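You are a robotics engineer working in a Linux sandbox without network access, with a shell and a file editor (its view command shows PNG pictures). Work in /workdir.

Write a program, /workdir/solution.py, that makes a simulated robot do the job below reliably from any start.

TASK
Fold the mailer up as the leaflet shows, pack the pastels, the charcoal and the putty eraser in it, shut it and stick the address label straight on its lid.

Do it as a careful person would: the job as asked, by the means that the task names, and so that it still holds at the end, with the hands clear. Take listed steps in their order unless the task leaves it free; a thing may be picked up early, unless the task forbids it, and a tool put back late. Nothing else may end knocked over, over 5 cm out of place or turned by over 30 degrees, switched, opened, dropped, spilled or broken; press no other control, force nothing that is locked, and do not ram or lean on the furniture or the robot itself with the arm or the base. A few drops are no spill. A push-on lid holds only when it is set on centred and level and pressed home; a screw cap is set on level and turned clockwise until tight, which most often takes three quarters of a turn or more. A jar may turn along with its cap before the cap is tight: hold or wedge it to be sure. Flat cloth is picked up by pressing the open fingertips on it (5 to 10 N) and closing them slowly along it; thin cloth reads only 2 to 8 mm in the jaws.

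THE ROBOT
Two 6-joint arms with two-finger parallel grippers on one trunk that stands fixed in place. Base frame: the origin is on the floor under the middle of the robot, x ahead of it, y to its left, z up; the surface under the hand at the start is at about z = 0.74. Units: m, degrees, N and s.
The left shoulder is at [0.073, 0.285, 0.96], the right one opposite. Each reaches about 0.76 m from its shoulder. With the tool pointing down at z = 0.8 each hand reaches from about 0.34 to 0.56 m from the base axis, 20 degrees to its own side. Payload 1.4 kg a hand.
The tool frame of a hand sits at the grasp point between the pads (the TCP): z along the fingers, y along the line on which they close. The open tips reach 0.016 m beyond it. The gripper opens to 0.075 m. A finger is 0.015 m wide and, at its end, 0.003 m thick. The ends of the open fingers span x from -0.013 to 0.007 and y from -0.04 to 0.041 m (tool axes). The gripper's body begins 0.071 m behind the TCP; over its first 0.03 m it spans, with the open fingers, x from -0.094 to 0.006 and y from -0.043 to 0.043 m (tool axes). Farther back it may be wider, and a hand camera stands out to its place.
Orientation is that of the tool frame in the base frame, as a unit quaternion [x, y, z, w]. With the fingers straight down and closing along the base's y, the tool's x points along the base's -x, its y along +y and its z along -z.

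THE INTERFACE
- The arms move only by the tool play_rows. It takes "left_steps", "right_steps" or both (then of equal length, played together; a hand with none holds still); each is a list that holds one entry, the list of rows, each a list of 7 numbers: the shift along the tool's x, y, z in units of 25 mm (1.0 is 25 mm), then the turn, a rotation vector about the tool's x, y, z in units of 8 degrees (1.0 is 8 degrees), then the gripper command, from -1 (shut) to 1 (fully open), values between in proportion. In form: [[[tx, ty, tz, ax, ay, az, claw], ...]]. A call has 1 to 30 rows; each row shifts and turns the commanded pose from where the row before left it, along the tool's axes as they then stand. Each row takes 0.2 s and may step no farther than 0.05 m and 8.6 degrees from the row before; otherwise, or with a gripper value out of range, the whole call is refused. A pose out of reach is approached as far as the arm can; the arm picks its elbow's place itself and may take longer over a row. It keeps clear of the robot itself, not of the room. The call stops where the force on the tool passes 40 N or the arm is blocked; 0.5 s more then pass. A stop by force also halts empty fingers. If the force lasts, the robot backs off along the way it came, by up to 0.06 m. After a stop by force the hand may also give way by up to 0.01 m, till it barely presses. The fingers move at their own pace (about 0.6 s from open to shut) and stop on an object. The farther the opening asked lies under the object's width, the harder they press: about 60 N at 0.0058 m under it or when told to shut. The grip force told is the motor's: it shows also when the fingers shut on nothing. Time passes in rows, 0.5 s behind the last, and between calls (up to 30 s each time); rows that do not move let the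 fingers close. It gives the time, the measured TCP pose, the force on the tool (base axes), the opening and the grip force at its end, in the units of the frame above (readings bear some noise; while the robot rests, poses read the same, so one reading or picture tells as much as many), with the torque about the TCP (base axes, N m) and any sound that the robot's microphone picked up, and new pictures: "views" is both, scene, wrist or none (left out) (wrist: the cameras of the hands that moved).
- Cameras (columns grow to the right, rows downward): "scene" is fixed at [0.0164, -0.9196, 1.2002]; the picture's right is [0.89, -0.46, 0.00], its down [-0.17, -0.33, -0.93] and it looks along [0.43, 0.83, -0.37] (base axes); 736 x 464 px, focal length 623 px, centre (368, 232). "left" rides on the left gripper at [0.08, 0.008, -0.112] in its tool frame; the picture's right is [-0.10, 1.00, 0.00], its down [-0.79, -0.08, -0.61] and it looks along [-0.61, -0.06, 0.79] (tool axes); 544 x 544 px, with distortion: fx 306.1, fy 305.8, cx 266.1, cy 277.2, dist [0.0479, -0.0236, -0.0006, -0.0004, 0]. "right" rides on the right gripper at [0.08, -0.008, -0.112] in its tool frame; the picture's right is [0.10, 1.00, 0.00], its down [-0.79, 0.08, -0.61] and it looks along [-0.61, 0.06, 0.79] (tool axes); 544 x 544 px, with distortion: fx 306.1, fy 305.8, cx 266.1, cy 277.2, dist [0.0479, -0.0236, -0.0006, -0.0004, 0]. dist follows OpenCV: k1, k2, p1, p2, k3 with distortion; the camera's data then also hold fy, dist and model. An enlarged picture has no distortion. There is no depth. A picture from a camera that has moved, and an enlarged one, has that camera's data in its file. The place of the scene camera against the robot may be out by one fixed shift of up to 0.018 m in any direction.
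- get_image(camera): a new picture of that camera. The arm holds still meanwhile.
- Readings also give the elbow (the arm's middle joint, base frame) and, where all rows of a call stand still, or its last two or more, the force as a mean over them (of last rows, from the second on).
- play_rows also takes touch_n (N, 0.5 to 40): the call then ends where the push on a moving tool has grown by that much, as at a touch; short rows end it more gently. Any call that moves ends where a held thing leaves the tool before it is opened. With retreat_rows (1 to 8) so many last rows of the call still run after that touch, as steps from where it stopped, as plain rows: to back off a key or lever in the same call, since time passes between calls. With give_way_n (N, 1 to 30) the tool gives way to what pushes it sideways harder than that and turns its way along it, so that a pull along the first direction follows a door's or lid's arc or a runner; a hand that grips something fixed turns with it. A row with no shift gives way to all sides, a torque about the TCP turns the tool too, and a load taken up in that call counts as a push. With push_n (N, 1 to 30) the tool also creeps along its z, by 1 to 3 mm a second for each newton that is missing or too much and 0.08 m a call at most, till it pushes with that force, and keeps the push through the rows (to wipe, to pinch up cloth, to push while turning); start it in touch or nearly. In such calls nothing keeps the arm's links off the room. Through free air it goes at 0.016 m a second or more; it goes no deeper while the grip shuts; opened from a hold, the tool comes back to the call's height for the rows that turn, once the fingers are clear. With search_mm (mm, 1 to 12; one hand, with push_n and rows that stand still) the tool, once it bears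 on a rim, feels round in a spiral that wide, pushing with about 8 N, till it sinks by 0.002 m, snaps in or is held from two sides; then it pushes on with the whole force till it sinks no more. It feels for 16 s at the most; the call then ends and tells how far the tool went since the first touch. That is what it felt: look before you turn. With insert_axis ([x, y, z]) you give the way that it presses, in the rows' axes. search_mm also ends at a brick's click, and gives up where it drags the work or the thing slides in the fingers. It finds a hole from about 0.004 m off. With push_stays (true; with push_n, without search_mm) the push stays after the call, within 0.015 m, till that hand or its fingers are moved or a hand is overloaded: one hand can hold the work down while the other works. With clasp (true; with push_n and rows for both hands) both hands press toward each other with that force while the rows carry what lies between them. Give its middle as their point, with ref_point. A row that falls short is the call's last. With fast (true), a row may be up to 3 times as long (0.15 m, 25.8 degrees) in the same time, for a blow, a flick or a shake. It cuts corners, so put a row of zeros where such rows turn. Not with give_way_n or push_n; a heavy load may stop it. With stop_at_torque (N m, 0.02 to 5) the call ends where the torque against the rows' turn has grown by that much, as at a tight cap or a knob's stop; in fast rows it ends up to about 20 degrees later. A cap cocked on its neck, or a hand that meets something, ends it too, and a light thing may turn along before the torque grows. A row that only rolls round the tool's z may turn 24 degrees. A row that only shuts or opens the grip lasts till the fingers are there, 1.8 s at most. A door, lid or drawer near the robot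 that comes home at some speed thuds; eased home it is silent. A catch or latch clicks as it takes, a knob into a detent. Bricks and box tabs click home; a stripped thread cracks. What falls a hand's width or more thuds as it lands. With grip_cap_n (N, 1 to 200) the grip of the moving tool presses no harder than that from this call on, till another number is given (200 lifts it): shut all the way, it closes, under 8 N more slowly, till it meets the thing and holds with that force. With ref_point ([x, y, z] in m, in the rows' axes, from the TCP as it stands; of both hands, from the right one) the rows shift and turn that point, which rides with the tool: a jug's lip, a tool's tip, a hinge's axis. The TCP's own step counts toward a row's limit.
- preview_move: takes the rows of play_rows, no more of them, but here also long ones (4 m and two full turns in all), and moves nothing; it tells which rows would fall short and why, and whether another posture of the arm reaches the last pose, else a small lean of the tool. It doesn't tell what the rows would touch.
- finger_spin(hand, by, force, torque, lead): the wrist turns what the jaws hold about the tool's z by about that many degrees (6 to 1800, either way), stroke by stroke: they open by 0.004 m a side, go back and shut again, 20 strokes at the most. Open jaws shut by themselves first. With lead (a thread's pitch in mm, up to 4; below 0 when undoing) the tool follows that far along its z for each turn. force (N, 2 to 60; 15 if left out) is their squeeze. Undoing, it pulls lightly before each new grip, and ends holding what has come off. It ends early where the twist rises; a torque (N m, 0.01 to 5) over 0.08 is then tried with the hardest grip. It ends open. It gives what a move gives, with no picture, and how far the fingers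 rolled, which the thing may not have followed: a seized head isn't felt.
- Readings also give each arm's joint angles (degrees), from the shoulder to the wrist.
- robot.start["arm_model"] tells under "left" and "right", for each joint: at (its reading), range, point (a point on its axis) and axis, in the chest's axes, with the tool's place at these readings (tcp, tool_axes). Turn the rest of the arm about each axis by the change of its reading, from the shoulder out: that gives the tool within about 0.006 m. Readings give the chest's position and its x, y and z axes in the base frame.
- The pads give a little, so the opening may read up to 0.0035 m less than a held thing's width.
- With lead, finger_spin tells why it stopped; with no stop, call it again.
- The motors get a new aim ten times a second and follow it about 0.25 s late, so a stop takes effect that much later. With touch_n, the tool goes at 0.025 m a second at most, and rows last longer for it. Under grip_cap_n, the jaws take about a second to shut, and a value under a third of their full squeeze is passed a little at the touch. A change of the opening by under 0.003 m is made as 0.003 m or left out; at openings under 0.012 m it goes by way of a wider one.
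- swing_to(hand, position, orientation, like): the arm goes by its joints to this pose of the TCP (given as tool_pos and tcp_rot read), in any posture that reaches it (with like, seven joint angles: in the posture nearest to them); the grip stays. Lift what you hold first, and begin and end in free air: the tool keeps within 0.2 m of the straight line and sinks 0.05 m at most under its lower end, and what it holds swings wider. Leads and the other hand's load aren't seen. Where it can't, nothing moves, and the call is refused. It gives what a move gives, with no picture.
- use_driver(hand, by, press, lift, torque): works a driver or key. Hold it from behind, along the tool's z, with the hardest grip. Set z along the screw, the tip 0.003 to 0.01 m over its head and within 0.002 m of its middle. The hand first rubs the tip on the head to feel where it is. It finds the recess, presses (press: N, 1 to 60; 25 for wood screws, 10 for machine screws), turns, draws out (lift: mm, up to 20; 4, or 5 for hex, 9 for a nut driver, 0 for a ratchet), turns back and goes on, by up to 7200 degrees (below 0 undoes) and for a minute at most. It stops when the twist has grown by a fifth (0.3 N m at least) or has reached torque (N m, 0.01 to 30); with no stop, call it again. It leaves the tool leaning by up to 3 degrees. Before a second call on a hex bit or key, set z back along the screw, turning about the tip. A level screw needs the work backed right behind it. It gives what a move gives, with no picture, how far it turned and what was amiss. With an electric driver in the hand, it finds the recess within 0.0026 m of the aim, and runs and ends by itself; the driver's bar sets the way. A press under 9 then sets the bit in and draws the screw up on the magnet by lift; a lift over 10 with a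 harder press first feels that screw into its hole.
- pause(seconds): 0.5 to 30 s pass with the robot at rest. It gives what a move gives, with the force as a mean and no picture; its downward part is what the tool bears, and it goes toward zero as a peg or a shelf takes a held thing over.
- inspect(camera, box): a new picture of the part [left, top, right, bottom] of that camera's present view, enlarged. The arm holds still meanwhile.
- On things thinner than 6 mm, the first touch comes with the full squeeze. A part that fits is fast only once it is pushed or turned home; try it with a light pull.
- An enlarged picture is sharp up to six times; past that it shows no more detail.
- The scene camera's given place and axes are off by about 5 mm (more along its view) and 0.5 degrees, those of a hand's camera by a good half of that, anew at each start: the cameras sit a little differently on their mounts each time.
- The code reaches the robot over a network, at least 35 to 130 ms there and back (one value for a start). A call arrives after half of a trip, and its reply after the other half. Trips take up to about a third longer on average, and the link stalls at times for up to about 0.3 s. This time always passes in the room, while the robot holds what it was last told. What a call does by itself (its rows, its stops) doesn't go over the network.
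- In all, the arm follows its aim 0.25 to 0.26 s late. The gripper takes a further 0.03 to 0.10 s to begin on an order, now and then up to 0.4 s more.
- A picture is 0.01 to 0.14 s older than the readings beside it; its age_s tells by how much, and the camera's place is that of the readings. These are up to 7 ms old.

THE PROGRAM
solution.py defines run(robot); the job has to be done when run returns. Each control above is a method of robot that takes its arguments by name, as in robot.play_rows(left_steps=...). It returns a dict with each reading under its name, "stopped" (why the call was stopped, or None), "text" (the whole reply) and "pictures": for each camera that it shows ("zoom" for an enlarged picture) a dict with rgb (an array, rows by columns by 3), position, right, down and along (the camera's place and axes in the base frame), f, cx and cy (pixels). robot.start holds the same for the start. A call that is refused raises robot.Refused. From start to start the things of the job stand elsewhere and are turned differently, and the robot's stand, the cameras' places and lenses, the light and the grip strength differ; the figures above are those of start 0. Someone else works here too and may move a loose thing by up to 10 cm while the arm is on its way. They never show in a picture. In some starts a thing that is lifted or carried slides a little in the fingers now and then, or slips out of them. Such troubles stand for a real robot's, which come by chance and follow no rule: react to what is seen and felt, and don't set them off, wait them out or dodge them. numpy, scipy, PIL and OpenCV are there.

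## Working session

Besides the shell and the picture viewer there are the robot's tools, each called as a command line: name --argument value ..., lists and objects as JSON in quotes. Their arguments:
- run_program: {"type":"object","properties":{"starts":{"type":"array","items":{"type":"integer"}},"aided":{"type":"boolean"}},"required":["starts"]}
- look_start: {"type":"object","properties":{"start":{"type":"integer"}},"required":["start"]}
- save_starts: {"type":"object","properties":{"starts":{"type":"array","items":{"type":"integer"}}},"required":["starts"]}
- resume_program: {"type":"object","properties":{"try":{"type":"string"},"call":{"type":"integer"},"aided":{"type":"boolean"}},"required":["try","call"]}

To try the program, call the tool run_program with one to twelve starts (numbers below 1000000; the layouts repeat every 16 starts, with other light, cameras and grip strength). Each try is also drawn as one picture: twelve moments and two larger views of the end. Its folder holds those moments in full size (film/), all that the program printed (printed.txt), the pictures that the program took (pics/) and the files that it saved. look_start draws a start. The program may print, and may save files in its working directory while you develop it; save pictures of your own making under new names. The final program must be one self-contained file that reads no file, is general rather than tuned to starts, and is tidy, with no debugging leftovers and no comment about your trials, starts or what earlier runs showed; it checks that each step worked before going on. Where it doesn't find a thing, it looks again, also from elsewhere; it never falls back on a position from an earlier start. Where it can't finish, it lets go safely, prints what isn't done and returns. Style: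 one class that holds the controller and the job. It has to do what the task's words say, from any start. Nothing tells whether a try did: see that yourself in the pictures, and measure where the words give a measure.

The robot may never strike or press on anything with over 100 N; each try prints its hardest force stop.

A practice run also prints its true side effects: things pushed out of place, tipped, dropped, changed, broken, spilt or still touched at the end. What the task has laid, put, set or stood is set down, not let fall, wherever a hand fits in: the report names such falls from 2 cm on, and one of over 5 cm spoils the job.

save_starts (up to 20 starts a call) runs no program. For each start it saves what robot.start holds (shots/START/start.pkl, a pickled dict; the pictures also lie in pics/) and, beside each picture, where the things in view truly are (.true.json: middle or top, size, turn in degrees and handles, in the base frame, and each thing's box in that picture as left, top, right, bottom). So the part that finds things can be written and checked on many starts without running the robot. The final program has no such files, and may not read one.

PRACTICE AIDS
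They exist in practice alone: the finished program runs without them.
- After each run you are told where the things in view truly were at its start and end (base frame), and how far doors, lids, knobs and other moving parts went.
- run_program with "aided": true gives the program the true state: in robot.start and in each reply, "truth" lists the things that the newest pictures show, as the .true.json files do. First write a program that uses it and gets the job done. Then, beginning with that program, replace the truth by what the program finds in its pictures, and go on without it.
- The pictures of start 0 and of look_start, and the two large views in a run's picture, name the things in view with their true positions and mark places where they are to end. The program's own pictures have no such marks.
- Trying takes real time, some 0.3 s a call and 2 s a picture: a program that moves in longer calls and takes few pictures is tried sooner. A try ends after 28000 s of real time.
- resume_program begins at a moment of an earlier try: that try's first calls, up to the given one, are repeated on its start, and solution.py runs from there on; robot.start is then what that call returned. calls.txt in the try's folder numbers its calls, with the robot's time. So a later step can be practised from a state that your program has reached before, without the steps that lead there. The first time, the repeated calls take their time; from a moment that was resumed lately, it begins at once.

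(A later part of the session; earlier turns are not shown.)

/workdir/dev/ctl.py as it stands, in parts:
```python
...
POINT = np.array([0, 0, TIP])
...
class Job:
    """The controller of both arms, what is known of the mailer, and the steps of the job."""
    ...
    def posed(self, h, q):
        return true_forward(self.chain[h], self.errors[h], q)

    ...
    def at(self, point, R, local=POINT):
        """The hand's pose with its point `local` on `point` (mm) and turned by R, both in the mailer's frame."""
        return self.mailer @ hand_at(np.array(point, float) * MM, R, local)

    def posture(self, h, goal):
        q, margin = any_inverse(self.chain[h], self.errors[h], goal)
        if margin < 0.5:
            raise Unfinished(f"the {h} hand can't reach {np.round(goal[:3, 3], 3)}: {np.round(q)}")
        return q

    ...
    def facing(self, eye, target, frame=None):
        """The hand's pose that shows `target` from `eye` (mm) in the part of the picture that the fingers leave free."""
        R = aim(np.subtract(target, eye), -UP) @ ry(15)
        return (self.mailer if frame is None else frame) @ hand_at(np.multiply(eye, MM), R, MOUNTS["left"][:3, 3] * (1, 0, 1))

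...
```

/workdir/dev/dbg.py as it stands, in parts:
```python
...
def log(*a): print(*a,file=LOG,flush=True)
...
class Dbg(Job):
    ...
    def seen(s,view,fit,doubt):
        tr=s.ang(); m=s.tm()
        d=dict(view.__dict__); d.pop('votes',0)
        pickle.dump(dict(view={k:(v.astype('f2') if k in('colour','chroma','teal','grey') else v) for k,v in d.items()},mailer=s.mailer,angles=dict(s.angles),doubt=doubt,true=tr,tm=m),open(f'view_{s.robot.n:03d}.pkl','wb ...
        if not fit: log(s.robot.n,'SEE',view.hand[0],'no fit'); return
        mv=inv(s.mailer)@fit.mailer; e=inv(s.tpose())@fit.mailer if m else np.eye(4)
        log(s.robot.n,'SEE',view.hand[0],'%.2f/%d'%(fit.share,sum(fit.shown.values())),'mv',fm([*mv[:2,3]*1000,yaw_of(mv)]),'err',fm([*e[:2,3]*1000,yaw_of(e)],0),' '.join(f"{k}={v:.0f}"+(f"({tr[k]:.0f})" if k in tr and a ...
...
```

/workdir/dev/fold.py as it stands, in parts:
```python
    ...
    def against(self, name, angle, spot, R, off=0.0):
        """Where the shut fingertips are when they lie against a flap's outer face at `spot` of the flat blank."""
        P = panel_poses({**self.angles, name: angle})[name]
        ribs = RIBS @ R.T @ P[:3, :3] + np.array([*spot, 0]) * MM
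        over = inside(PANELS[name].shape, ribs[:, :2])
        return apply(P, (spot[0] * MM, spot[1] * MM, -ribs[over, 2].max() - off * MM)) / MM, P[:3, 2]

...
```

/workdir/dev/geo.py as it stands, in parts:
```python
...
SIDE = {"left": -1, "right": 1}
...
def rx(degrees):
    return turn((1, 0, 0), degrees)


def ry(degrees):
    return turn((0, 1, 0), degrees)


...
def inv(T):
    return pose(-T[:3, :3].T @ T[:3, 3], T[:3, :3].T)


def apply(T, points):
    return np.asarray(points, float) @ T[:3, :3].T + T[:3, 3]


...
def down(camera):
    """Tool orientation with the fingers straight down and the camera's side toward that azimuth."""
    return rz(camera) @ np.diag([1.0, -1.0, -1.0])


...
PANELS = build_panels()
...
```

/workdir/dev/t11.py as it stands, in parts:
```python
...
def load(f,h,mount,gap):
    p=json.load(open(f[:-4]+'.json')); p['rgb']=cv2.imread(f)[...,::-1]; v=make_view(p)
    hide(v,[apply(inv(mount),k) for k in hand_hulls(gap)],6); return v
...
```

```bash
cd /workdir; awk '/===== 5/{f=1} f' runs/117_start145/log.txt | cut -c1-230 | head -90
```

```text
===== 5 fold up the back wall call 122 t 338.6 14:59:08
125 clamped r p 45.9,-58.1,45.9 d 21,-5,-17 F 4,-3,20 g3 M(0.378,0.134,0.742,-90.0,t0) front=91
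129 SEE l 0.84/135 mv -4.2,1.7,0.4 err -1,-6,0 
133 touch l p -107.7,128.7,-0.3 d 1,-1,-3 F -1,-0,1 g74 
134 down l p -106.7,128.0,-5.0 d 13,4,-15 F -0,-4,24 g73 
136 pinned l p -107.0,55.0,-2.9 d 13,5,-17 F -0,-1,28 g72 M(0.378,0.134,0.741,-90.0,t0) 
137 lifted l p -106.5,52.2,-3.5 d 12,-8,-13 F -0,4,28 g71 back=7 bearL=1
138 pried l p -103.6,53.5,-3.1 d 1,-56,-27 F -3,12,22 g64 M(0.378,0.134,0.742,-90.0,t1) back=36 bearL=5
139 held l p -104.2,82.8,16.4 d 1,-52,-33 F -4,12,20 g64 M(0.377,0.135,0.742,-90.0,t1) 
144 SEE l 0.76/228 mv 1.0,0.1,0.4 err 0,-5,1 back=9(11)
149 behind l p -116.3,130.6,4.5 d 0,0,-1 F 1,-1,1 g0 M(0.376,0.135,0.742,-90.0,t0) back=11 bearL=1 lid=-2
150 hooked 0 l p -112.8,52.2,57.0 d -8,-55,-57 F -2,2,18 g0 M(0.375,0.136,0.741,-89.0,t0) back=98 bearL=6
155 SEE r 0.88/281 mv -4.2,-4.9,0.5 err -3,-10,1 back=97 lid=-2 bearL=0(7)
158 pinched r p 78.0,46.3,129.8 d -2,-0,-4 F 1,-1,1 g2 M(0.375,0.136,0.744,-89.0,t1) bearL=7 lid=-1 outerL=1
162 has it r p 80.9,28.9,119.1 d 15,-28,-25 F 4,-0,13 g2 M(0.374,0.137,0.741,-90.0,t0) back=106 lid=-10
164 bent r p 82.0,-21.4,90.6 d 22,-27,-30 F 3,-0,13 g2 M(0.369,0.135,0.741,-89.0,t0) back=145 bearR=-20 front=90 lid=-40
165 propped r p 79.6,63.3,116.8 d 12,3,-19 F 2,-6,9 g2 M(0.371,0.139,0.742,-90.0,t0) back=104 bearR=-9
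===== 6 roll in one side call 165 t 451.4 15:03:25
167 SEE l 0.83/380 mv 0.9,2.6,-2.1 err 1,-4,0 back=103 lid=-38(-40) bearR=0(-9)
169 SEE l 0.91/347 mv -0.3,-1.5,0.0 err 1,-6,0 back=104 lid=-39 bearR=0(-9) bearL=-8
172 SEE l 0.89/352 mv -0.5,-0.3,0.1 err -0,-6,0 back=96 lid=-33 bearR=0(-9) bearL=-8
175 SEE l 0.89/349 mv -0.4,-0.9,-0.0 err -0,-6,0 back=84 lid=-20 bearR=0(-9) bearL=-8
178 SEE l 0.92/353 mv -0.1,1.9,-0.5 err 1,-4,1 back=92 lid=-29 bearR=0(-9) bearL=-7
181 behind l p -143.2,86.4,46.7 d 6,5,-6 F -12,5,6 g0 M(0.361,0.132,0.742,-90.0,t0) back=77 bearL=-26 lid=-15 outerL=0 wingR=2
182 miss -3 l p -69.7,33.5,42.5 d -1,4,-0 F -1,-3,2 g0 M(0.343,0.13,0.743,-89.0,t1) back=69 bearL=-11 lid=-5 wingR=3
183 bent l p -69.4,31.4,42.6 d -0,4,-0 F -0,-2,2 g0 M(0.343,0.131,0.745,-89.0,t3) lid=-2
185 let go l p -141.9,14.6,82.7 d 5,-5,2 F 1,0,-3 g0 M(0.343,0.131,0.744,-89.0,t3) 
188 SEE l 0.78/267 mv -3.4,-23.7,1.1 err -1,-3,0 back=66 lid=-3 bearR=0(-9) fearL=97(89) bearL=-12
191 SEE l 0.61/259 mv -1.7,-24.3,-0.2 err 1,-1,-0 back=57(66) lid=6(12) bearR=0(-6) fearL=97(89) bearL=-1
194 SEE l 0.61/261 mv -0.1,1.2,-0.6 err 0,2,0 back=60(66) lid=5(12) bearR=0(-6) fearL=97(89) bearL=-1
197 SEE l 0.63/256 mv -0.7,-14.1,-0.0 err 0,1,0 back=58(66) lid=8(12) bearR=0(-6) fearL=97(89) bearL=-1
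200 behind l p -138.8,106.1,17.1 d 5,2,-1 F 0,-1,2 g0 M(0.289,0.133,0.757,-90.0,t15) back=66 bearL=-6 bearR=-6 lid=14 wingR=1
201 miss -0 l p -67.6,57.4,48.6 d 0,7,1 F -1,-4,3 g0 M(0.283,0.13,0.757,-90.0,t15) bearL=155 outerL=1 wingR=2
202 bent l p -67.8,58.1,48.8 d -0,7,1 F -0,-4,2 g0 M(0.283,0.13,0.758,-90.0,t16) 
204 let go l p -142.0,39.0,93.0 d 4,-3,5 F -0,0,-2 g0 M(0.283,0.131,0.758,-90.0,t16) bearL=93
207 SEE l 0.53/338 mv 1.3,-21.0,0.6 err 2,-6,1 back=52(66) lid=12(14) bearR=0(-6) fearL=97(89) bearL=93
210 SEE l 0.49/348 mv 0.1,-6.6,-0.2 err 3,-6,1 back=52(66) lid=12 bearR=0(-6) fearL=97(89) bearL=92
213 SEE l 0.52/313 mv -1.8,-10.6,-0.0 err 3,-6,1 back=51(66) lid=14 bearR=0(-6) fearL=97(89) bearL=92
216 SEE l 0.51/313 mv -0.1,-11.4,-0.1 err 3,-6,1 back=51(66) lid=13 bearR=0(-6) fearL=97(89) bearL=92
   # 221 play_rows  left hand out of reach, approached as far as the arm can: row 2 (row 2: the arm would meet the robot's body; short by 0.007 m and 2.0 degrees)
223 SEE l no fit
223 TROUBLE the mailer isn't seen where it was ['side:1542', 'side_wall:1506', 'raise_side:1462', 'pry:1093', 'locate:934', 'require:707']
230 SEE l 0.58/290 mv 2.7,-14.6,0.8 err 7,-6,2 back=48(66) lid=13(18) bearR=0(-5) fearL=97(89) outerL=4 innerL=2
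232 SEE l 0.52/338 mv 2.1,-0.6,-0.1 err 9,-6,2 back=48(66) lid=12(18) bearR=0(-5) fearL=97(89)
235 slid home r p 76.2,82.6,122.8 d -2,-3,0 F 2,-9,2 g2 M(0.355,0.14,0.75,-94.0,t2) back=72 lid=-8 wingR=0
236 rehomed r p 86.9,63.3,106.2 d 5,3,-8 F -2,8,3 g2 M(0.32,0.129,0.758,-94.0,t16) back=68 lid=11 outerR=1
238 SEE l 0.58/271 mv 2.7,-50.2,-3.1 err 0,0,1 back=59(68) lid=4(11) bearR=0(-6) fearL=97(89) bearL=96(92)
241 SEE l 0.51/287 mv 2.3,-17.3,0.8 err 1,-5,1 back=54(68) lid=9(14) bearR=0(-6) fearL=97(89)
244 SEE l 0.54/288 mv 6.4,-8.8,0.9 err 8,-2,1 back=52(68) lid=8(14) bearR=0(-6) fearL=97(89)
247 SEE l 0.54/287 mv -1.5,-13.1,-0.3 err 6,-3,1 back=53(68) lid=7(14) bearR=0(-6) fearL=97(89)
   # 252 play_rows  left hand out of reach, approached as far as the arm can: row 3 (row 3: the arm would meet the robot's body; short by 0.017 m and 3.0 degrees)
252 TROUBLE an arm fell short of its aim ['side:1542', 'side_wall:1506', 'raise_side:1462', 'pry:1092', 'move:827', 'after_halt:845', 'require:707']
259 SEE l 0.52/314 mv 2.2,-17.3,0.9 err 8,-6,2 back=47(68) lid=13(18) bearR=0(-5) fearL=97(89) outerL=3 innerL=4
261 SEE l no fit
261 TROUBLE the mailer isn't seen where it was ['side:1530', 'prop:1414', 'side_view:941', 'locate:934', 'require:707']
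267 SEE l 0.86/437 mv -7.1,-8.7,-0.2 err 3,-6,1 back=68 lid=-0 outerL=-0 innerL=2
271 pinched r p 78.5,67.3,121.6 d -3,4,4 F -2,4,-1 g2 M(0.247,0.133,0.743,-92.0,t1) back=76 lid=2 outerR=0 tuck=1
274 SEE l 0.75/348 mv -2.2,-16.7,-1.8 err 4,-1,0 back=70 lid=-12(-0) bearR=0(-6)
277 slid home r p 75.8,80.9,121.4 d -2,-1,2 F 3,-8,-1 g2 M(0.355,0.141,0.752,-93.0,t2) back=72 lid=-8
278 rehomed r p 86.3,63.6,107.0 d 6,3,-9 F -1,3,2 g2 M(0.33,0.131,0.748,-92.0,t6) back=69 lid=1
280 SEE l 0.71/268 mv 2.3,-45.1,-1.7 err 2,-4,0 back=63(68) lid=-2(2) bearR=0(-6)
283 SEE l 0.83/389 mv 0.8,2.0,-0.0 err 2,-1,0 back=66 lid=-2(2) bearR=0(-6) fearL=95(89)
286 SEE l 0.78/407 mv 0.8,-19.9,0.5 err 4,-1,1 back=62(67) lid=-1(5) bearR=0(-6) fearL=103(89)
289 SEE l 0.79/417 mv 0.2,-11.5,0.2 err 3,-1,1 back=62(67) lid=-1(5) bearR=0(-6) fearL=105(89)
295 SEE l no fit
295 TROUBLE the mailer isn't seen where it was ['side:1542', 'side_wall:1506', 'raise_side:1462', 'pry:1093', 'locate:934', 'require:707']
304 SEE l 0.75/388 mv -2.6,-25.0,0.2 err 3,-7,1 back=70 lid=-0 fearL=104(89) outerL=0 innerL=1
308 pinched r p 79.2,66.5,123.1 d -3,4,3 F -3,5,-1 g2 M(0.263,0.137,0.743,-92.0,t2) back=76
311 SEE l 0.77/357 mv -3.4,-14.5,-1.4 err 3,-3,0 back=70 lid=-13(-1) bearR=0(-6)
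314 slid home r p 76.1,82.5,122.2 d -2,0,1 F 4,-8,-0 g2 M(0.354,0.14,0.754,-93.0,t4) back=72 lid=-6
315 rehomed r p 84.4,64.3,107.1 d 8,2,-9 F -1,8,3 g2 M(0.329,0.132,0.748,-91.0,t6) back=68 lid=2 wingR=1
317 SEE l 0.68/275 mv 0.7,-46.0,-0.9 err 1,-4,0 back=63(68) lid=1(3) bearR=0(-6) fearL=100(89)
320 SEE l 0.74/290 mv 2.1,-8.8,0.3 err 3,-1,0 back=62(67) lid=0(5) bearR=0(-6) fearL=104(89)
323 SEE l 0.72/285 mv 0.2,-14.3,0.0 err 3,-0,0 back=61(67) lid=1(6) bearR=0(-6) fearL=107(89)
326 SEE l 0.74/288 mv 0.2,-11.5,0.1 err 3,-1,0 back=61(67) lid=1(6) bearR=0(-6) fearL=107(89)
332 SEE l 0.47/118 mv -6.7,-10.8,-0.9 err -5,1,-1 back=58(67) lid=1(8) bearR=0(-6) fearL=107(89) bearL=100(92)
   # 333 play_rows  left hand out of reach, approached as far as the arm can: row 1 (row 1: the arm would meet the robot's body; short by 0.006 m and 0.0 degrees)
   # 334 play_rows  left hand out of reach, approached as far as the arm can: row 1 (row 1: the arm would meet the robot's body; short by 0.014 m and 0.0 degrees)
334 TROUBLE an arm fell short of its aim ['side:1542', 'side_wall:1506', 'raise_side:1462', 'pry:1097', 'move:830', 'move:827', 'after_halt:845', 'require:707']
344 SEE l 0.71/353 mv 4.7,-9.1,1.2 err 1,-6,0 front=85(92) back=71 lid=-0 fearL=107(89) outerL=1 innerL=1
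```

```bash
cd /workdir && grep -E "behind . p -?1[2-5][0-9.]*,[89][0-9.]*,[345]" runs/1[01]*_start*/log.txt | sed 's/runs\///; s/\/log.txt//; s/M([^)]*)//' | awk '{ if ($0 ~ /bear[LR]=-[2-9][0-9]/ || $0 ~ /bear[LR]=-1[5-9]/) print }' | cut -c1-140;  grep -E "behind . p -?1[2-5][0-9.]*,[89][0-9.]*,[345]" runs/1[01]*_start*/log.txt | wc -l
cat > /tmp/b.py <<'E'
__name__='x'; exec(open('/workdir/dev/t3.py').read())
import pickle,glob
print(PANELS['bearR'].shape*1000, PANELS['wingR'].shape*1000)
for run,c,h,rest in [('117_start145',181,'left',-7),('113_start133',247,'right',-9),('113_start124',283,'right',-11)]:
    n,d=pickle.load(open(f'/workdir/runs/{run}/ck_c{c}.pkl','rb'))
    j=Job.__new__(Job); j.__dict__.update(d); s=SIDE[h]; name='bear'+h[0].upper()
    def turned(angle):
        swing, out, forward = (np.interp(angle, (-15, 25, 70, 120), k) for k in ((-20, -5, 30, 55), (52, 56, 45, 45), (-8, 18, 32, 24)))
        return rx(forward) @ ry(s * out) @ down(-90 + s * swing)
    start=j.against(name,rest,(s*134,97),turned(rest),off=15)[0]
    q0=j.posture(h,j.facing((s * 260, -110, 270), (s * 90, 0, 35))); q1=j.posture(h,j.at(start+(s*42,-5,32),turned(rest)))
    print(run,np.round(start),np.round(q0),np.round(q1))
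    print([np.round(apply(inv(j.mailer)@j.posed(h,q0+(q1-q0)*u),POINT)*1000).astype(int).tolist() for u in np.linspace(0,1,11)])
E
python3 /tmp/b.py
```

```text
100_start10:252 behind r p 131.3,91.3,38.8 d -3,2,0 F 1,0,2 g0  bearR=-38
100_start12:270 behind r p 132.2,88.7,40.2 d -4,4,-1 F 2,-4,3 g0  bearR=-36 front=88
100_start15:263 behind r p 130.0,89.8,39.3 d -1,2,-0 F 2,-3,1 g0  bearR=-38
100_start23:243 behind l p -139.8,84.9,37.5 d 3,2,2 F -1,-0,1 g0  bearL=-22 front=88
105_start109:245 behind r p 134.5,87.7,40.7 d -4,3,-1 F 2,-4,2 g0  bearR=-33 front=89
105_start77:235 behind r p 144.7,90.3,36.1 d -9,-3,3 F 8,-2,3 g0  bearR=-16 front=87
105_start79:267 behind r p 134.4,84.9,41.0 d -2,3,-2 F 4,-3,2 g0  bearR=-30 outerR=1
105_start88:244 behind r p 132.8,85.1,38.9 d -3,6,0 F 4,-5,2 g0  bearR=-32
110_start117:254 behind r p 132.4,87.7,39.6 d -3,4,-0 F 3,-3,3 g0  bearR=-35 front=88
110_start119:255 behind l p -136.8,85.6,37.2 d 4,4,2 F -1,-4,2 g0  bearL=-26
110_start122:235 behind r p 131.4,89.6,39.6 d -2,3,-0 F 2,-0,3 g0  bearR=-38 front=88
110_start123:229 behind r p 143.6,91.2,36.9 d -10,-3,2 F 8,-2,4 g0  bearR=-15 front=87
110_start127:255 behind r p 130.6,90.8,40.6 d -3,2,-1 F 2,-4,2 g0  bearR=-37
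110_start127:264 behind r p 129.0,93.4,40.4 d -2,2,-1 F 1,-3,2 g0  bearR=-15
113_start131:244 behind r p 133.0,84.4,41.9 d -2,5,-3 F 5,-4,2 g0  bearR=-31
113_start133:247 behind r p 132.2,87.0,40.3 d -3,5,-1 F 2,-5,2 g0  bearR=-35 front=88
117_start144:262 behind l p -140.2,84.3,38.0 d 5,1,1 F -1,-5,3 g0  bearL=-20 front=88
117_start145:181 behind l p -143.2,86.4,46.7 d 6,5,-6 F -12,5,6 g0  back=77 bearL=-26 lid=-15 outerL=0 wingR=2
117_start154:246 behind r p 143.9,92.9,35.9 d -10,-3,3 F 8,0,4 g0  bearR=-16 front=87
139
[[ 95.   61.5]
 [145.5  61.5]
 [149.1  65. ]
 [149.1 111.6]
 [123.5 125.6]
 [ 95.  127.3]] [[ 87.1 131.5]
 [ 97.  133.5]
 [107.  137.3]
 [117.  143.8]
 [127.  152.6]
 [137.8 165.2]
 [148.2 180.2]
 [148.2 215.7]
 [ 87.1 237. ]]
117_start145 [-131.   88.   40.] [ -4. -10. 121.  54.  69. -61.] [-19.  65.  61.  78.  44. -15.]
[[-153, -41, 189], [-152, -27, 187], [-151, -13, 182], [-152, 1, 175], [-153, 16, 167], [-155, 30, 156], [-157, 43, 143], [-161, 55, 128], [-164, 66, 111], [-168, 76, 92], [-173, 83, 72]]
113_start133 [129.  91.  39.] [ 43.  -7. 120.  41.  85. -10.] [  5.  41. 107.  24.  37.  31.]
[[153, -41, 189], [147, -31, 175], [142, -20, 161], [139, -9, 148], [137, 4, 136], [138, 17, 124], [140, 31, 112], [144, 45, 101], [151, 59, 91], [160, 73, 81], [171, 86, 71]]
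113_start124 [128.  93.  39.] [ 47.  -8. 119.  41.  87.  -6.] [  8.  40. 109.  22.  38.  35.]
[[153, -41, 189], [147, -31, 174], [142, -20, 160], [138, -9, 147], [136, 4, 134], [136, 17, 122], [139, 31, 111], [143, 45, 100], [150, 60, 90], [159, 74, 80], [170, 88, 71]]
```

```bash
cd /workdir && awk '/===== 13/{f=1} f' runs/117_start155/log.txt | cut -c1-190 | head -100; cat dev/lid.py
```

```text
===== 13 fold the right wing call 429 t 1015.2 15:19:58
431 SEE r 0.89/241 mv 0.9,1.3,-0.1 err 7,5,-0 lid=-17
435 squeezed r p 47.6,52.7,135.9 d -1,-4,-2 F 2,-1,1 g22 M(0.388,0.005,0.743,-89.0,t1) lid=17 tuck=65 wingR=22
437 free r p 161.6,52.9,147.8 d -1,-3,-1 F -1,-5,-0 g52 M(0.384,0.002,0.742,-92.0,t0) 
440 SEE r 0.82/206 mv -0.5,-2.5,-0.3 err 6,4,0 lid=6(3) wingR=23
440 TROUBLE the lid's right wing isn't folded in ['fold_wing:1631', 'require:707']
443 SEE r 0.84/208 mv -1.1,0.2,-0.1 err 5,3,-0 lid=6(3) wingR=23
445 SEE r 0.81/212 mv 0.9,-0.2,0.1 err 6,3,0 lid=6(3)
449 squeezed r p 59.5,45.4,132.5 d -6,-4,1 F 5,-5,-1 g23 M(0.393,0.009,0.743,-87.0,t2) front=91 lid=4 tuck=60 wingR=147
451 free r p 164.1,45.8,147.6 d -1,0,-0 F -2,-5,0 g52 M(0.393,0.009,0.742,-87.0,t0) front=89 wingR=83
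454 SEE r 0.76/284 mv -3.3,4.0,1.8 err 5,3,-0 lid=1(-1) wingR=84
===== 14 fold the left wing call 454 t 1114.0 15:24:15
461 pinched r p 43.4,-61.5,50.9 d 2,2,-3 F 0,-1,3 g3 M(0.391,0.009,0.741,-87.0,t0) lid=-1
466 clamped r p 43.7,-56.6,48.5 d 21,-16,-14 F 4,-1,21 g3 M(0.393,0.008,0.743,-88.0,t1) 
468 SEE l 0.87/163 mv 0.8,1.8,0.4 err 9,-2,-1 lid=2(-1)
472 squeezed l p -59.2,49.2,133.0 d 6,-8,1 F -5,-2,-0 g22 M(0.399,0.002,0.743,-92.0,t2) lid=1 tuck=62 wingL=148
474 free l p -164.1,51.2,145.3 d 1,-5,2 F 2,-5,0 g52 M(0.399,0.002,0.742,-92.0,t0) front=88 wingL=88
477 SEE l 0.84/184 mv 1.0,1.4,-0.9 err 9,-2,-1 lid=3(0) wingR=89(83) wingL=88
===== 15 shut the lid call 477 t 1188.1 15:26:48
483 SEE r 0.77/254 mv -5.8,4.6,0.4 err 3,3,-1 lid=-1
486 lowered r p -3.5,-16.2,186.1 d -1,-1,-0 F -4,3,1 g0 M(0.398,0.002,0.741,-92.0,t0) front=89 lid=15 tuck=74
489 backed l p 3.6,40.8,122.3 d 2,-8,2 F 2,8,1 g0 M(0.392,0.003,0.741,-91.0,t0) lid=14 tuck=74
490 tuck42 l p 4.9,32.9,105.4 d -0,-10,1 F 2,7,1 g0 M(0.385,0.003,0.741,-91.0,t0) lid=22 tuck=101
490 tuck r p -3.3,-54.6,144.2 d 0,-2,-3 F 0,0,2 g0 
491 SEE r 0.73/238 mv 1.1,-12.7,0.3 err 4,3,-1 lid=24(22) tuck=76(101)
492 tuck43 l p 1.2,21.6,99.9 d -2,-19,0 F 0,6,1 g0 M(0.359,0.001,0.741,-86.0,t0) lid=17 tuck=134
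492 tuck r p 3.7,-35.6,127.7 d 2,2,-1 F 3,-2,3 g0 
493 tuck66 l p -4.4,5.5,82.5 d 1,-3,2 F 1,6,-1 g0 M(0.333,0.0,0.741,-81.0,t0) lid=9 tuck=75
493 tuck r p 3.1,-39.5,95.0 d -1,-1,-1 F 0,-0,2 g0 
494 SEE l 0.97/112 mv 3.9,-54.3,10.3 err 3,0,-1 lid=41(9) tuck=109(75)
494 TROUBLE the mailer has slid from under the lid's finger ['shut:1701', 'tuck_in:1689', 'require:707']
504 SEE r 0.81/303 mv -0.5,-0.5,0.9 err 2,2,-1 lid=-1 tuck=93(69)
508 pinched l p -42.4,-54.2,51.0 d -3,-6,-4 F -1,0,2 g3 M(0.339,-0.017,0.742,-80.0,t0) innerL=85 lid=-2 topL=94
513 clamped l p -44.6,-57.0,48.1 d -25,-16,-19 F -2,-3,23 g3 M(0.392,-0.014,0.742,-88.0,t0) outerL=90
518 SEE r 0.83/351 mv 14.2,5.3,0.7 err 2,2,-0 lid=-0 tuck=93(69)
521 lowered r p -5.5,-11.7,168.8 d 1,-2,-2 F -3,3,2 g0 M(0.393,-0.012,0.742,-89.0,t0) lid=19 tuck=94 wingR=82
524 backed l p 3.8,39.6,122.5 d 1,-15,1 F 2,9,1 g0 M(0.391,-0.012,0.742,-89.0,t0) lid=18 tuck=96
525 tuck42 l p 2.6,24.5,103.9 d -2,-16,-2 F -1,2,1 g0 M(0.373,-0.012,0.742,-84.0,t0) lid=22 tuck=124
525 tuck r p -3.4,-40.8,130.0 d -0,-0,-2 F 1,-0,3 g0 
526 SEE r 0.77/220 mv 3.4,-18.0,4.0 err 6,4,-1 lid=24(22) tuck=107(124) topL=86(95) innerL=93(85)
527 tuck43 l p -1.1,17.4,100.1 d -0,-11,1 F 2,7,1 g0 M(0.344,-0.02,0.742,-72.0,t0) lid=15 tuck=135
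527 tuck r p -1.7,-38.7,127.0 d -1,-1,-1 F 1,-1,3 g0 
528 tuck66 l p -4.4,8.4,83.9 d 1,-4,1 F 2,5,0 g0 M(0.328,-0.024,0.742,-67.0,t0) lid=8 tuck=78
528 tuck r p -3.7,-50.0,87.1 d -1,-0,-1 F 1,0,2 g0 
529 SEE l 0.95/129 mv 10.0,-50.4,17.2 err 7,-3,-1 lid=40(8) tuck=109(78) topL=86(95) innerL=93(85)
529 TROUBLE the mailer has slid from under the lid's finger ['shut:1701', 'tuck_in:1689', 'require:707']
539 SEE r 0.76/310 mv -5.8,-1.0,0.7 err 2,1,-0 lid=4(0) tuck=75
543 pinched l p -42.2,-53.5,48.8 d -3,-6,-1 F 1,0,-0 g0 M(0.369,-0.088,0.741,-67.0,t0) lid=0 tuck=77
543 TROUBLE the fingers have missed the front panel ['shut:1701', 'tuck_in:1668', 'clamp:1258', 'pinch:1217', 'require:707']
548 SEE r 0.84/434 mv 74.9,17.6,-0.2 err 2,0,-1 lid=3(0) tuck=76 wingL=81(87)
552 pinched l p -30.3,-54.1,58.9 d -15,-6,-11 F -1,-2,7 g2 M(0.389,-0.117,0.743,-67.0,t1) front=91
   # 556 play_rows stopped in row 2 (left hand): the force on the tool passed its limit at 40 N (the readings are from after the stop); the commanded pose is now the measured one stopped in 
556 TROUBLE stopped in row 2 (left hand): the force on the tool passed its limit at 40 N (the readings are from after the stop); the commanded pose is now the measured one ['shut:1701', 'tuc
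563 SEE r 0.80/261 mv 26.7,3.8,-5.0 err 3,-0,-1 lid=2 tuck=76
567 pinched l p -47.6,-58.8,47.2 d 3,-1,0 F -1,1,3 g3 M(0.391,-0.024,0.742,-94.0,t0) front=90
569 clamped l p -45.8,-63.2,45.2 d -24,-10,-16 F -2,-3,16 g3 M(0.383,-0.002,0.742,-90.0,t0) wingL=87
574 SEE r 0.79/272 mv 4.2,-4.8,-0.9 err 2,2,-1 lid=3(0)
577 lowered r p -4.2,-17.0,176.0 d -0,-0,1 F -3,3,1 g0 M(0.383,-0.002,0.741,-90.0,t0) lid=14 tuck=88
580 backed l p 6.3,38.6,123.4 d -1,-9,1 F 2,6,0 g0 M(0.375,-0.002,0.741,-90.0,t0) tuck=90
581 tuck42 l p 4.8,26.0,104.6 d -2,-9,-0 F 2,6,2 g0 M(0.363,-0.002,0.741,-89.0,t0) lid=22 tuck=114
581 tuck r p -3.8,-50.4,135.3 d 1,-0,-1 F 1,-0,3 g0 
582 SEE r 0.75/231 mv 3.6,-18.4,0.6 err 6,4,-1 lid=25(22) tuck=90(114) topL=86(94) innerL=93(86) wingL=81(87)
583 tuck43 l p 1.5,19.4,102.4 d -3,-15,-2 F -0,3,1 g0 M(0.336,-0.005,0.741,-86.0,t0) lid=18 tuck=134
583 tuck r p -0.1,-38.0,126.0 d 2,2,0 F 1,-1,3 g0 
584 tuck66 l p -3.4,4.3,84.1 d 0,-1,1 F 3,5,1 g0 M(0.311,-0.006,0.741,-80.0,t0) lid=10 tuck=78
584 tuck r p -1.4,-45.9,89.9 d 1,1,0 F 0,0,3 g0 
585 SEE l 0.99/105 mv 2.5,-55.3,9.0 err 4,-0,-1 lid=44(10) tuck=109(78) topL=86(94) wingL=81(87)
585 TROUBLE the mailer has slid from under the lid's finger ['shut:1701', 'tuck_in:1689', 'require:707']
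595 SEE r 0.84/354 mv 1.2,1.4,3.3 err 1,3,-1 lid=-1 tuck=81(72)

    # ------------------------------------------------------------ the lid's flaps

    def bending(self, h, grip, angles, rests, weight):
        """The pose in which a hand that pinches a flap of the lid holds the creases at `angles` against their spring."""
        point, R = self.held(grip, **angles)
        creases = [self.crease(name, **angles) for name in ("back", *angles)]
        A = np.array([np.r_[np.cross(C[:3, 0], (point - C[:3, 3]) * MM), C[:3, 0]] for C in creases])
        moments = [0] + [crease_moment(name, angle, rests[name]) for name, angle in angles.items()]
        effort, slack = np.diag([100.0] * 3 + [0.5] * 3), np.diag([0.1] + [1e-4] * len(angles))
        load = np.r_[-weight * UP, 0, 0, 0]
        wrench = load + effort @ A.T @ np.linalg.solve(A @ effort @ A.T + slack, moments - A @ load)
        return self.pressing(h, point, R, wrench[:3], moment=wrench[3:])

    def between(self, **ends):
        """The states through which the creases pass on their way to these angles."""
        begins = [self.angles[name] for name in ends]
        count = int(np.abs(np.subtract(list(ends.values()), begins)).max() / 12) + 2
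        return [dict(zip(ends, k)) for k in np.linspace(begins, list(ends.values()), count)[1:]]

    def carry(self, grips, rests, lid, angle, weight=0):
        """Takes pinched flaps of the lid, and the lid by them, to these angles."""
        states = self.between(lid=lid, **{grip.panel: angle for grip in grips.values()})
        self.turning({h: [self.bending(h, grip, {name: state[name] for name in ("lid", grip.panel)},
                                       {"lid": max(rests[0], state["lid"] - 6), grip.panel: rests[1]}, weight)
                          for state in states] for h, grip in grips.items()}, states, speed=0.08, rest=1)
        self.note(list(grips)[0], 'carried')

    def fold_tuck(self):
        self.clamp("left", lean=38)
        self.park("right")
        grips = {"right": grip_on("tuck", (15, 272), (-0.6, -1), (1, 0))}
        self.pinch("right", grips["right"], 75, tuck=36)
        self.carry(grips, (self.angles["lid"], 0), -32, 112)
        self.dwell("right", 'bent')
        self.carry(grips, (-6, 68), -3, 73)
        self.release("right")
        self.angles.update(lid=-3, tuck=66)
        self.side_view("right", lid=(-60, 20), tuck=(0, 120))
        require(self.angles["tuck"] > 45, "the tuck flap isn't folded")

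    def fold_wing(self, h):
        """One finger pushes the wing round while the other comes to back the lid, and the two squeeze the fold."""
        s, name = SIDE[h], "wing" + h[0].upper()
        R = rx(-2) @ ry(s * 62) @ down(90 - 90 * s)

        def fork(wing, lid, back, off=0.0, pushing=False):
            P = panel_poses({**self.angles, "lid": lid, name: wing})[name]
            point = apply(P, np.array([s * 129, 192, -off]) * MM) / MM
            gap = np.clip(61 + back - point[1], 0, 75)
            force = P[:3, 2] * (1, wing < 90, 0) * crease_moment(name, wing) / (42 * MM) * pushing
            return self.pressing(h, point, R, force, np.array([-7.5, s * gap / 2, 16]) * MM), gap

        self.clamp(OTHER[h], lean=25 if h == "left" else 38)
        self.side_view(h, lid=(-45, 15))
        start = fork(0, self.angles["lid"], -99, off=24)[0]
        self.glide({h: shifted(start, self.mailer[:3, :3] @ (s * 55, 0, 25) * MM)}, jaws=0)
        self.move({h: start}, rest=1)
        way = [(12, self.angles["lid"], -99), (20, 6, -30), (40, 7, -15), (60, 4, 5), (78, 2, 18), (95, 0, 18), (112, 0, 10),
               (128, 0, 3), (140, 0, 0), (151, 0, 0)]
        path, gaps = zip(*(fork(*row, pushing=True) for row in way))
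        self.turning({h: path}, [{name: wing, "lid": lid} for wing, lid, _ in way], jaws=list(gaps), speed=0.04, rest=2)
        self.dwell(h, 'squeezed')
        way = [(135, 0, 3), (115, 0, 8), (95, 0, 12), (75, 0, 12)]
        path, gaps = zip(*(fork(*row) for row in way))
        self.turning({h: path}, [{name: max(wing, 92), "lid": lid} for wing, lid, _ in way], jaws=list(gaps), speed=0.06)
        self.move({h: shifted(self.goal[h], self.mailer[:3, :3] @ (s * 60, 0, 20) * MM)})
        self.note(h, 'free')
        self.park(h)
        self.side_view(h, lid=(-30, 15), **{name: (0, 120)})
        require(self.angles[name] > 78, f"the lid's {h} wing isn't folded in")

    def spot(self, panel, place, off=0.0, **angles):
        """A place (mm) on a panel's outer face, and the way into the panel there."""
        P = panel_poses({**self.angles, **angles})[panel]
        return apply(P, np.array([*place, -3 - off]) * MM) / MM, P[:3, 2]

    def tuck_in(self):
        """One hand presses the lid down while the other bends the tuck flap in behind the front wall."""
        on_lid, tuck_spot, rest = rx(-6) @ ry(-35) @ down(180), (-7, 284), self.angles["tuck"]

        def on_tuck(lid):
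            return rx(np.interp(lid, (-15, 45), (20, 50))) @ ry(25) @ down(0)

        def lever(lid):
            return np.interp(lid, (18, 42), (55, 45))

        def bending(tuck):
            return PANELS["tuck"].stiffness * (tuck - rest) / (40 * MM)

        def pusher(lid, tuck):
            point, normal = self.spot("tuck", tuck_spot, 3, lid=lid, tuck=tuck)
            return self.pressing("right", point, on_tuck(lid), normal * bending(tuck))

        def backer(lid, tuck):
            point, normal = self.spot("lid", (7, 130 + lever(lid)), lid=lid)
            moment = 0.33 - bending(tuck) * (30 + 114 * np.cos(np.radians(tuck))) * MM
            return self.pressing("left", point, on_lid, normal * moment / (lever(lid) * MM))

        def bend(lid, tuck, harder=0.0):
            states = self.between(lid=lid, tuck=tuck)
            self.turning({"left": [shifted(backer(**state), -harder * MM * UP) for state in states],
                          "right": [pusher(**state) for state in states]}, states, speed=0.03, rest=2)
            self.note("left", 'tuck%d' % lid)
            self.note("right", 'tuck')

        if self.angles["lid"] < 35 and not self.at_home(24):
            self.clamp("left", lean=38)
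        self.release(*HANDS)
        self.side_view("right", lid=(-30, 70))
        lid = self.angles["lid"]
        self.glide({"right": self.at(self.spot("tuck", tuck_spot, 30)[0] + (30, -10, 25), on_tuck(lid))}, jaws=0)
        self.move({"right": [self.at(self.spot("tuck", tuck_spot, off)[0], on_tuck(lid)) for off in (25, 6)]}, speed=0.08, rest=1)
        states = self.between(lid=max(18, lid + 4), tuck=rest + 8)
        self.turning({"right": [pusher(**state) for state in states]}, states, speed=0.05, rest=1)
        self.note("right", 'lowered')
        over = self.spot("lid", (7, 130 + lever(self.angles["lid"])), 18)[0]
        self.glide({"left": self.at(over + (-110, 0, 50), on_lid)}, jaws=0)
        self.move({"left": self.at(over, on_lid)}, rest=1)
        self.move({"left": backer(**states[-1])}, speed=0.04, rest=1)
        self.note("left", 'backed')
        bend(42, rest + 14)
        self.locate("right", lid=(20, 70))
        bend(43, 110)
        for harder in (0, 4, 8):
            bend(66, 109, harder)
            before = self.mailer
            self.locate("left", lid=(20, 85))
            require((inv(before) @ self.mailer)[1, 3] > -25 * MM, "the mailer has slid from under the lid's finger")
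            if self.angles["lid"] > 64:
                break
        require(self.angles["lid"] > 62, "the tuck flap doesn't go in")
        bend(68, 102, harder)
        self.move({"right": self.hand("right") @ pose((0, 0, -20 * MM)),
                   "left": self.pressing("left", self.tip("left"), on_lid, -11 * UP)}, speed=0.04)
        self.note("left", 'tucked')
        self.move({"right": self.at((10, -75, 140), on_tuck(0))})

    def shut(self):
        if self.angles["lid"] < 72:
            self.tuck_in()
        R, states = rx(27) @ ry(25) @ down(0), [dict(lid=lid, tuck=171 - 0.9 * lid) for lid in (66, 75, 85, 90)]
        self.glide({"right": self.at((0, -25, 135), R)}, jaws=0)
        self.turning({"right": [self.pressing("right", self.spot("lid", (-7, 222), **state)[0], R, -5 * UP) for state in states]},
                     states, speed=0.05)
        self.note("right", 'down')
        self.move({"right": self.pressing("right", self.tip("right"), R, -18 * UP)}, speed=0.04)
        self.dwell("right", 'home', 30)
        self.lift_off(*(h for h in HANDS if self.tip(h)[2] < 150), height=150)
        self.park("left")
        self.angles.update(lid=91.5, tuck=88, wingL=92, wingR=92)
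        self.side_view("right", lid=(0, 95))
        require(self.angles["lid"] > 84.5, "the lid doesn't stay shut")
        self.lock(back=90.5, lid=91, tuck=88, wingL=92, wingR=92)
```

```bash
cd /workdir && cat > dev/wings.py <<'E'
import sys,glob,re
rows=[]
for r in sys.argv[1:]:
  for d in sorted(glob.glob(f'/workdir/runs/{r}_*')):
    try: L=open(d+'/log.txt').read()
    except: continue
    if '===== 15' not in L or '===== 13' not in L: continue
    a={}; sq={}; seen={}; out=''
    for l in L.split('===== 12')[-1].split('\n'):
        w=l.split()
        if len(w)<3: continue
        if w[1]=='SEE':
            for k,v,t in re.findall(r'(\w+)=(-?\d+)(?:\((-?\d+)\))?',l):
                if k.startswith('wing') and w[2]==k[-1].lower() and k not in seen: seen[k]=int(v)
            continue
        for k,v in re.findall(r'(\w+)=(-?\d+)',l): a[k]=int(v)
        if w[1]=='squeezed': k='wing'+w[2].upper(); sq[k]=(a.get(k),w[9] if len(w)>9 else ''); seen.pop(k,0)
        if w[1]=='lowered': wr,wl=a['wingR'],a['wingL']; out+=f" low {a['lid']}/{a['tuck']}"
        if w[1] in('tuck42','tuck43','tuck66'):
            out+=f" {a['lid']}/{a['tuck']}"
            if w[1]=='tuck66': break
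    rows.append((min(wr,wl),f"{d[14:]} R {sq['wingR'][0]}>{wr}({seen.get('wingR')}) L {sq['wingL'][0]}>{wl}({seen.get('wingL')}){out} wings {a['wingR']},{a['wingL']}"))
for _,r in sorted(rows): print(r)
E
python3 dev/wings.py 105 110 113 117
```

```text
117_start155 R 147>83(84) L 148>88(88) low 15/74 22/101 17/134 9/75 wings 83,88
113_start120 R 147>84(84) L 146>86(87) low 14/74 37/83 40/108 64/117 wings 89,89
113_start142 R 148>89(82) L 148>84(86) low 18/75 44/82 46/111 70/114 wings 89,88
117_start144 R 149>85(84) L 148>84(84) low 16/75 42/83 45/109 69/116 wings 88,88
117_start148 R 148>85(86) L 148>87(87) low 14/74 37/82 46/116 66/120 wings 89,89
105_start100 R 146>86(87) L 149>89(90) low 16/74 39/81 43/111 67/117 wings 88,89
105_start109 R 147>86(86) L 147>86(87) low 13/74 35/82 40/113 66/118 wings 89,89
105_start76 R 146>86(87) L 148>87(89) low 16/75 41/82 45/116 70/116 wings 88,88
105_start93 R 147>88(89) L 147>86(87) low 16/74 40/80 44/109 68/112 wings 89,88
105_start94 R 149>88(90) L 146>86(87) low 15/74 38/82 41/111 66/115 wings 89,88
110_start114 R 146>86(87) L 147>87(87) low 15/75 38/82 42/112 64/117 wings 88,88
110_start118 R 148>87(91) L 147>86(87) low 16/74 40/82 43/107 67/114 wings 88,88
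110_start119 R 147>86(86) L 149>89(89) low 15/74 39/84 43/116 66/123 wings 88,89
110_start122 R 150>89(90) L 146>86(87) low 17/74 41/84 46/107 71/110 wings 89,88
110_start123 R 146>86(87) L 148>87(88) low 17/72 39/81 41/112 66/120 wings 88,88
110_start125 R 147>86(87) L 149>88(89) low 14/76 40/84 43/113 66/119 wings 88,89
113_start121 R 147>87(90) L 150>86(87) low 17/73 41/84 45/113 69/117 wings 88,88
113_start130 R 146>86(87) L 147>86(87) low 16/75 40/83 43/112 68/115 wings 88,88
113_start133 R 146>86(87) L 148>87(88) low 16/74 39/82 42/111 68/120 wings 88,88
113_start138 R 147>86(87) L 148>88(91) low 16/74 40/84 46/113 68/116 wings 88,88
117_start147 R 146>86(86) L 148>88(90) low 15/74 39/83 41/111 65/120 wings 88,89
105_start49 R 149>89(91) L 146>87(89) low 15/77 41/82 46/113 68/116 wings 89,88
105_start61 R 146>87(89) L 147>88(83) low 16/80 36/94 37/118 18/71 wings 87,88
105_start77 R 148>87(89) L 149>89(91) low 15/79 41/83 43/117 64/120 wings 88,89
105_start79 R 148>87(88) L 146>87(89) low 16/74 40/80 45/115 67/117 wings 88,88
105_start88 R 146>87(88) L 147>87(86) low 14/76 37/84 40/112 63/117 wings 89,89
110_start112 R 146>87(89) L 148>88(92) low 18/76 43/82 46/102 68/110 wings 88,88
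110_start113 R 147>88(90) L 147>87(84) low 14/74 37/84 40/109 64/118 wings 88,88
110_start117 R 148>88(89) L 147>87(90) low 14/75 38/82 41/112 65/118 wings 88,88
110_start127 R 147>87(87) L 148>87(88) low 14/73 37/79 40/113 65/122 wings 89,89
113_start129 R 147>87(88) L 148>87(88) low 11/74 35/79 40/111 66/121 wings 89,88
113_start131 R 149>89(90) L 147>87(88) low 14/77 38/85 42/110 65/118 wings 89,88
113_start135 R 149>88(90) L 146>87(88) low 17/75 42/84 46/112 70/115 wings 89,88
117_start150 R 147>87(88) L 149>89(90) low 17/74 40/82 43/106 68/114 wings 88,89
117_start151 R 151>87(89) L 146>87(91) low 16/77 42/82 45/117 70/120 wings 88,88
117_start153 R 146>87(88) L 147>87(88) low 18/71 42/79 46/109 72/112 wings 89,89
117_start154 R 149>89(91) L 146>87(89) low 16/74 41/85 44/111 68/116 wings 89,88
105_start83 R 148>88(91) L 147>88(89) low 16/73 39/82 42/111 64/116 wings 88,89
110_start116 R 148>89(90) L 148>88(90) low 17/73 41/82 43/116 68/121 wings 89,88
113_start124 R 148>88(85) L 147>88(89) low 16/79 40/88 44/113 66/121 wings 88,88
113_start126 R 148>88(89) L 148>88(89) low 15/77 40/84 43/110 68/117 wings 89,89
113_start136 R 148>88(89) L 149>89(90) low 13/78 37/85 40/112 63/120 wings 88,89
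117_start146 R 148>88(80) L 148>88(85) low 16/80 40/88 44/113 67/116 wings 88,89
117_start149 R 149>89(90) L 148>88(90) low 16/74 40/82 43/112 66/118 wings 89,88
117_start152 R 148>88(88) L 149>89(89) low 15/75 40/83 42/111 66/118 wings 89,89
```

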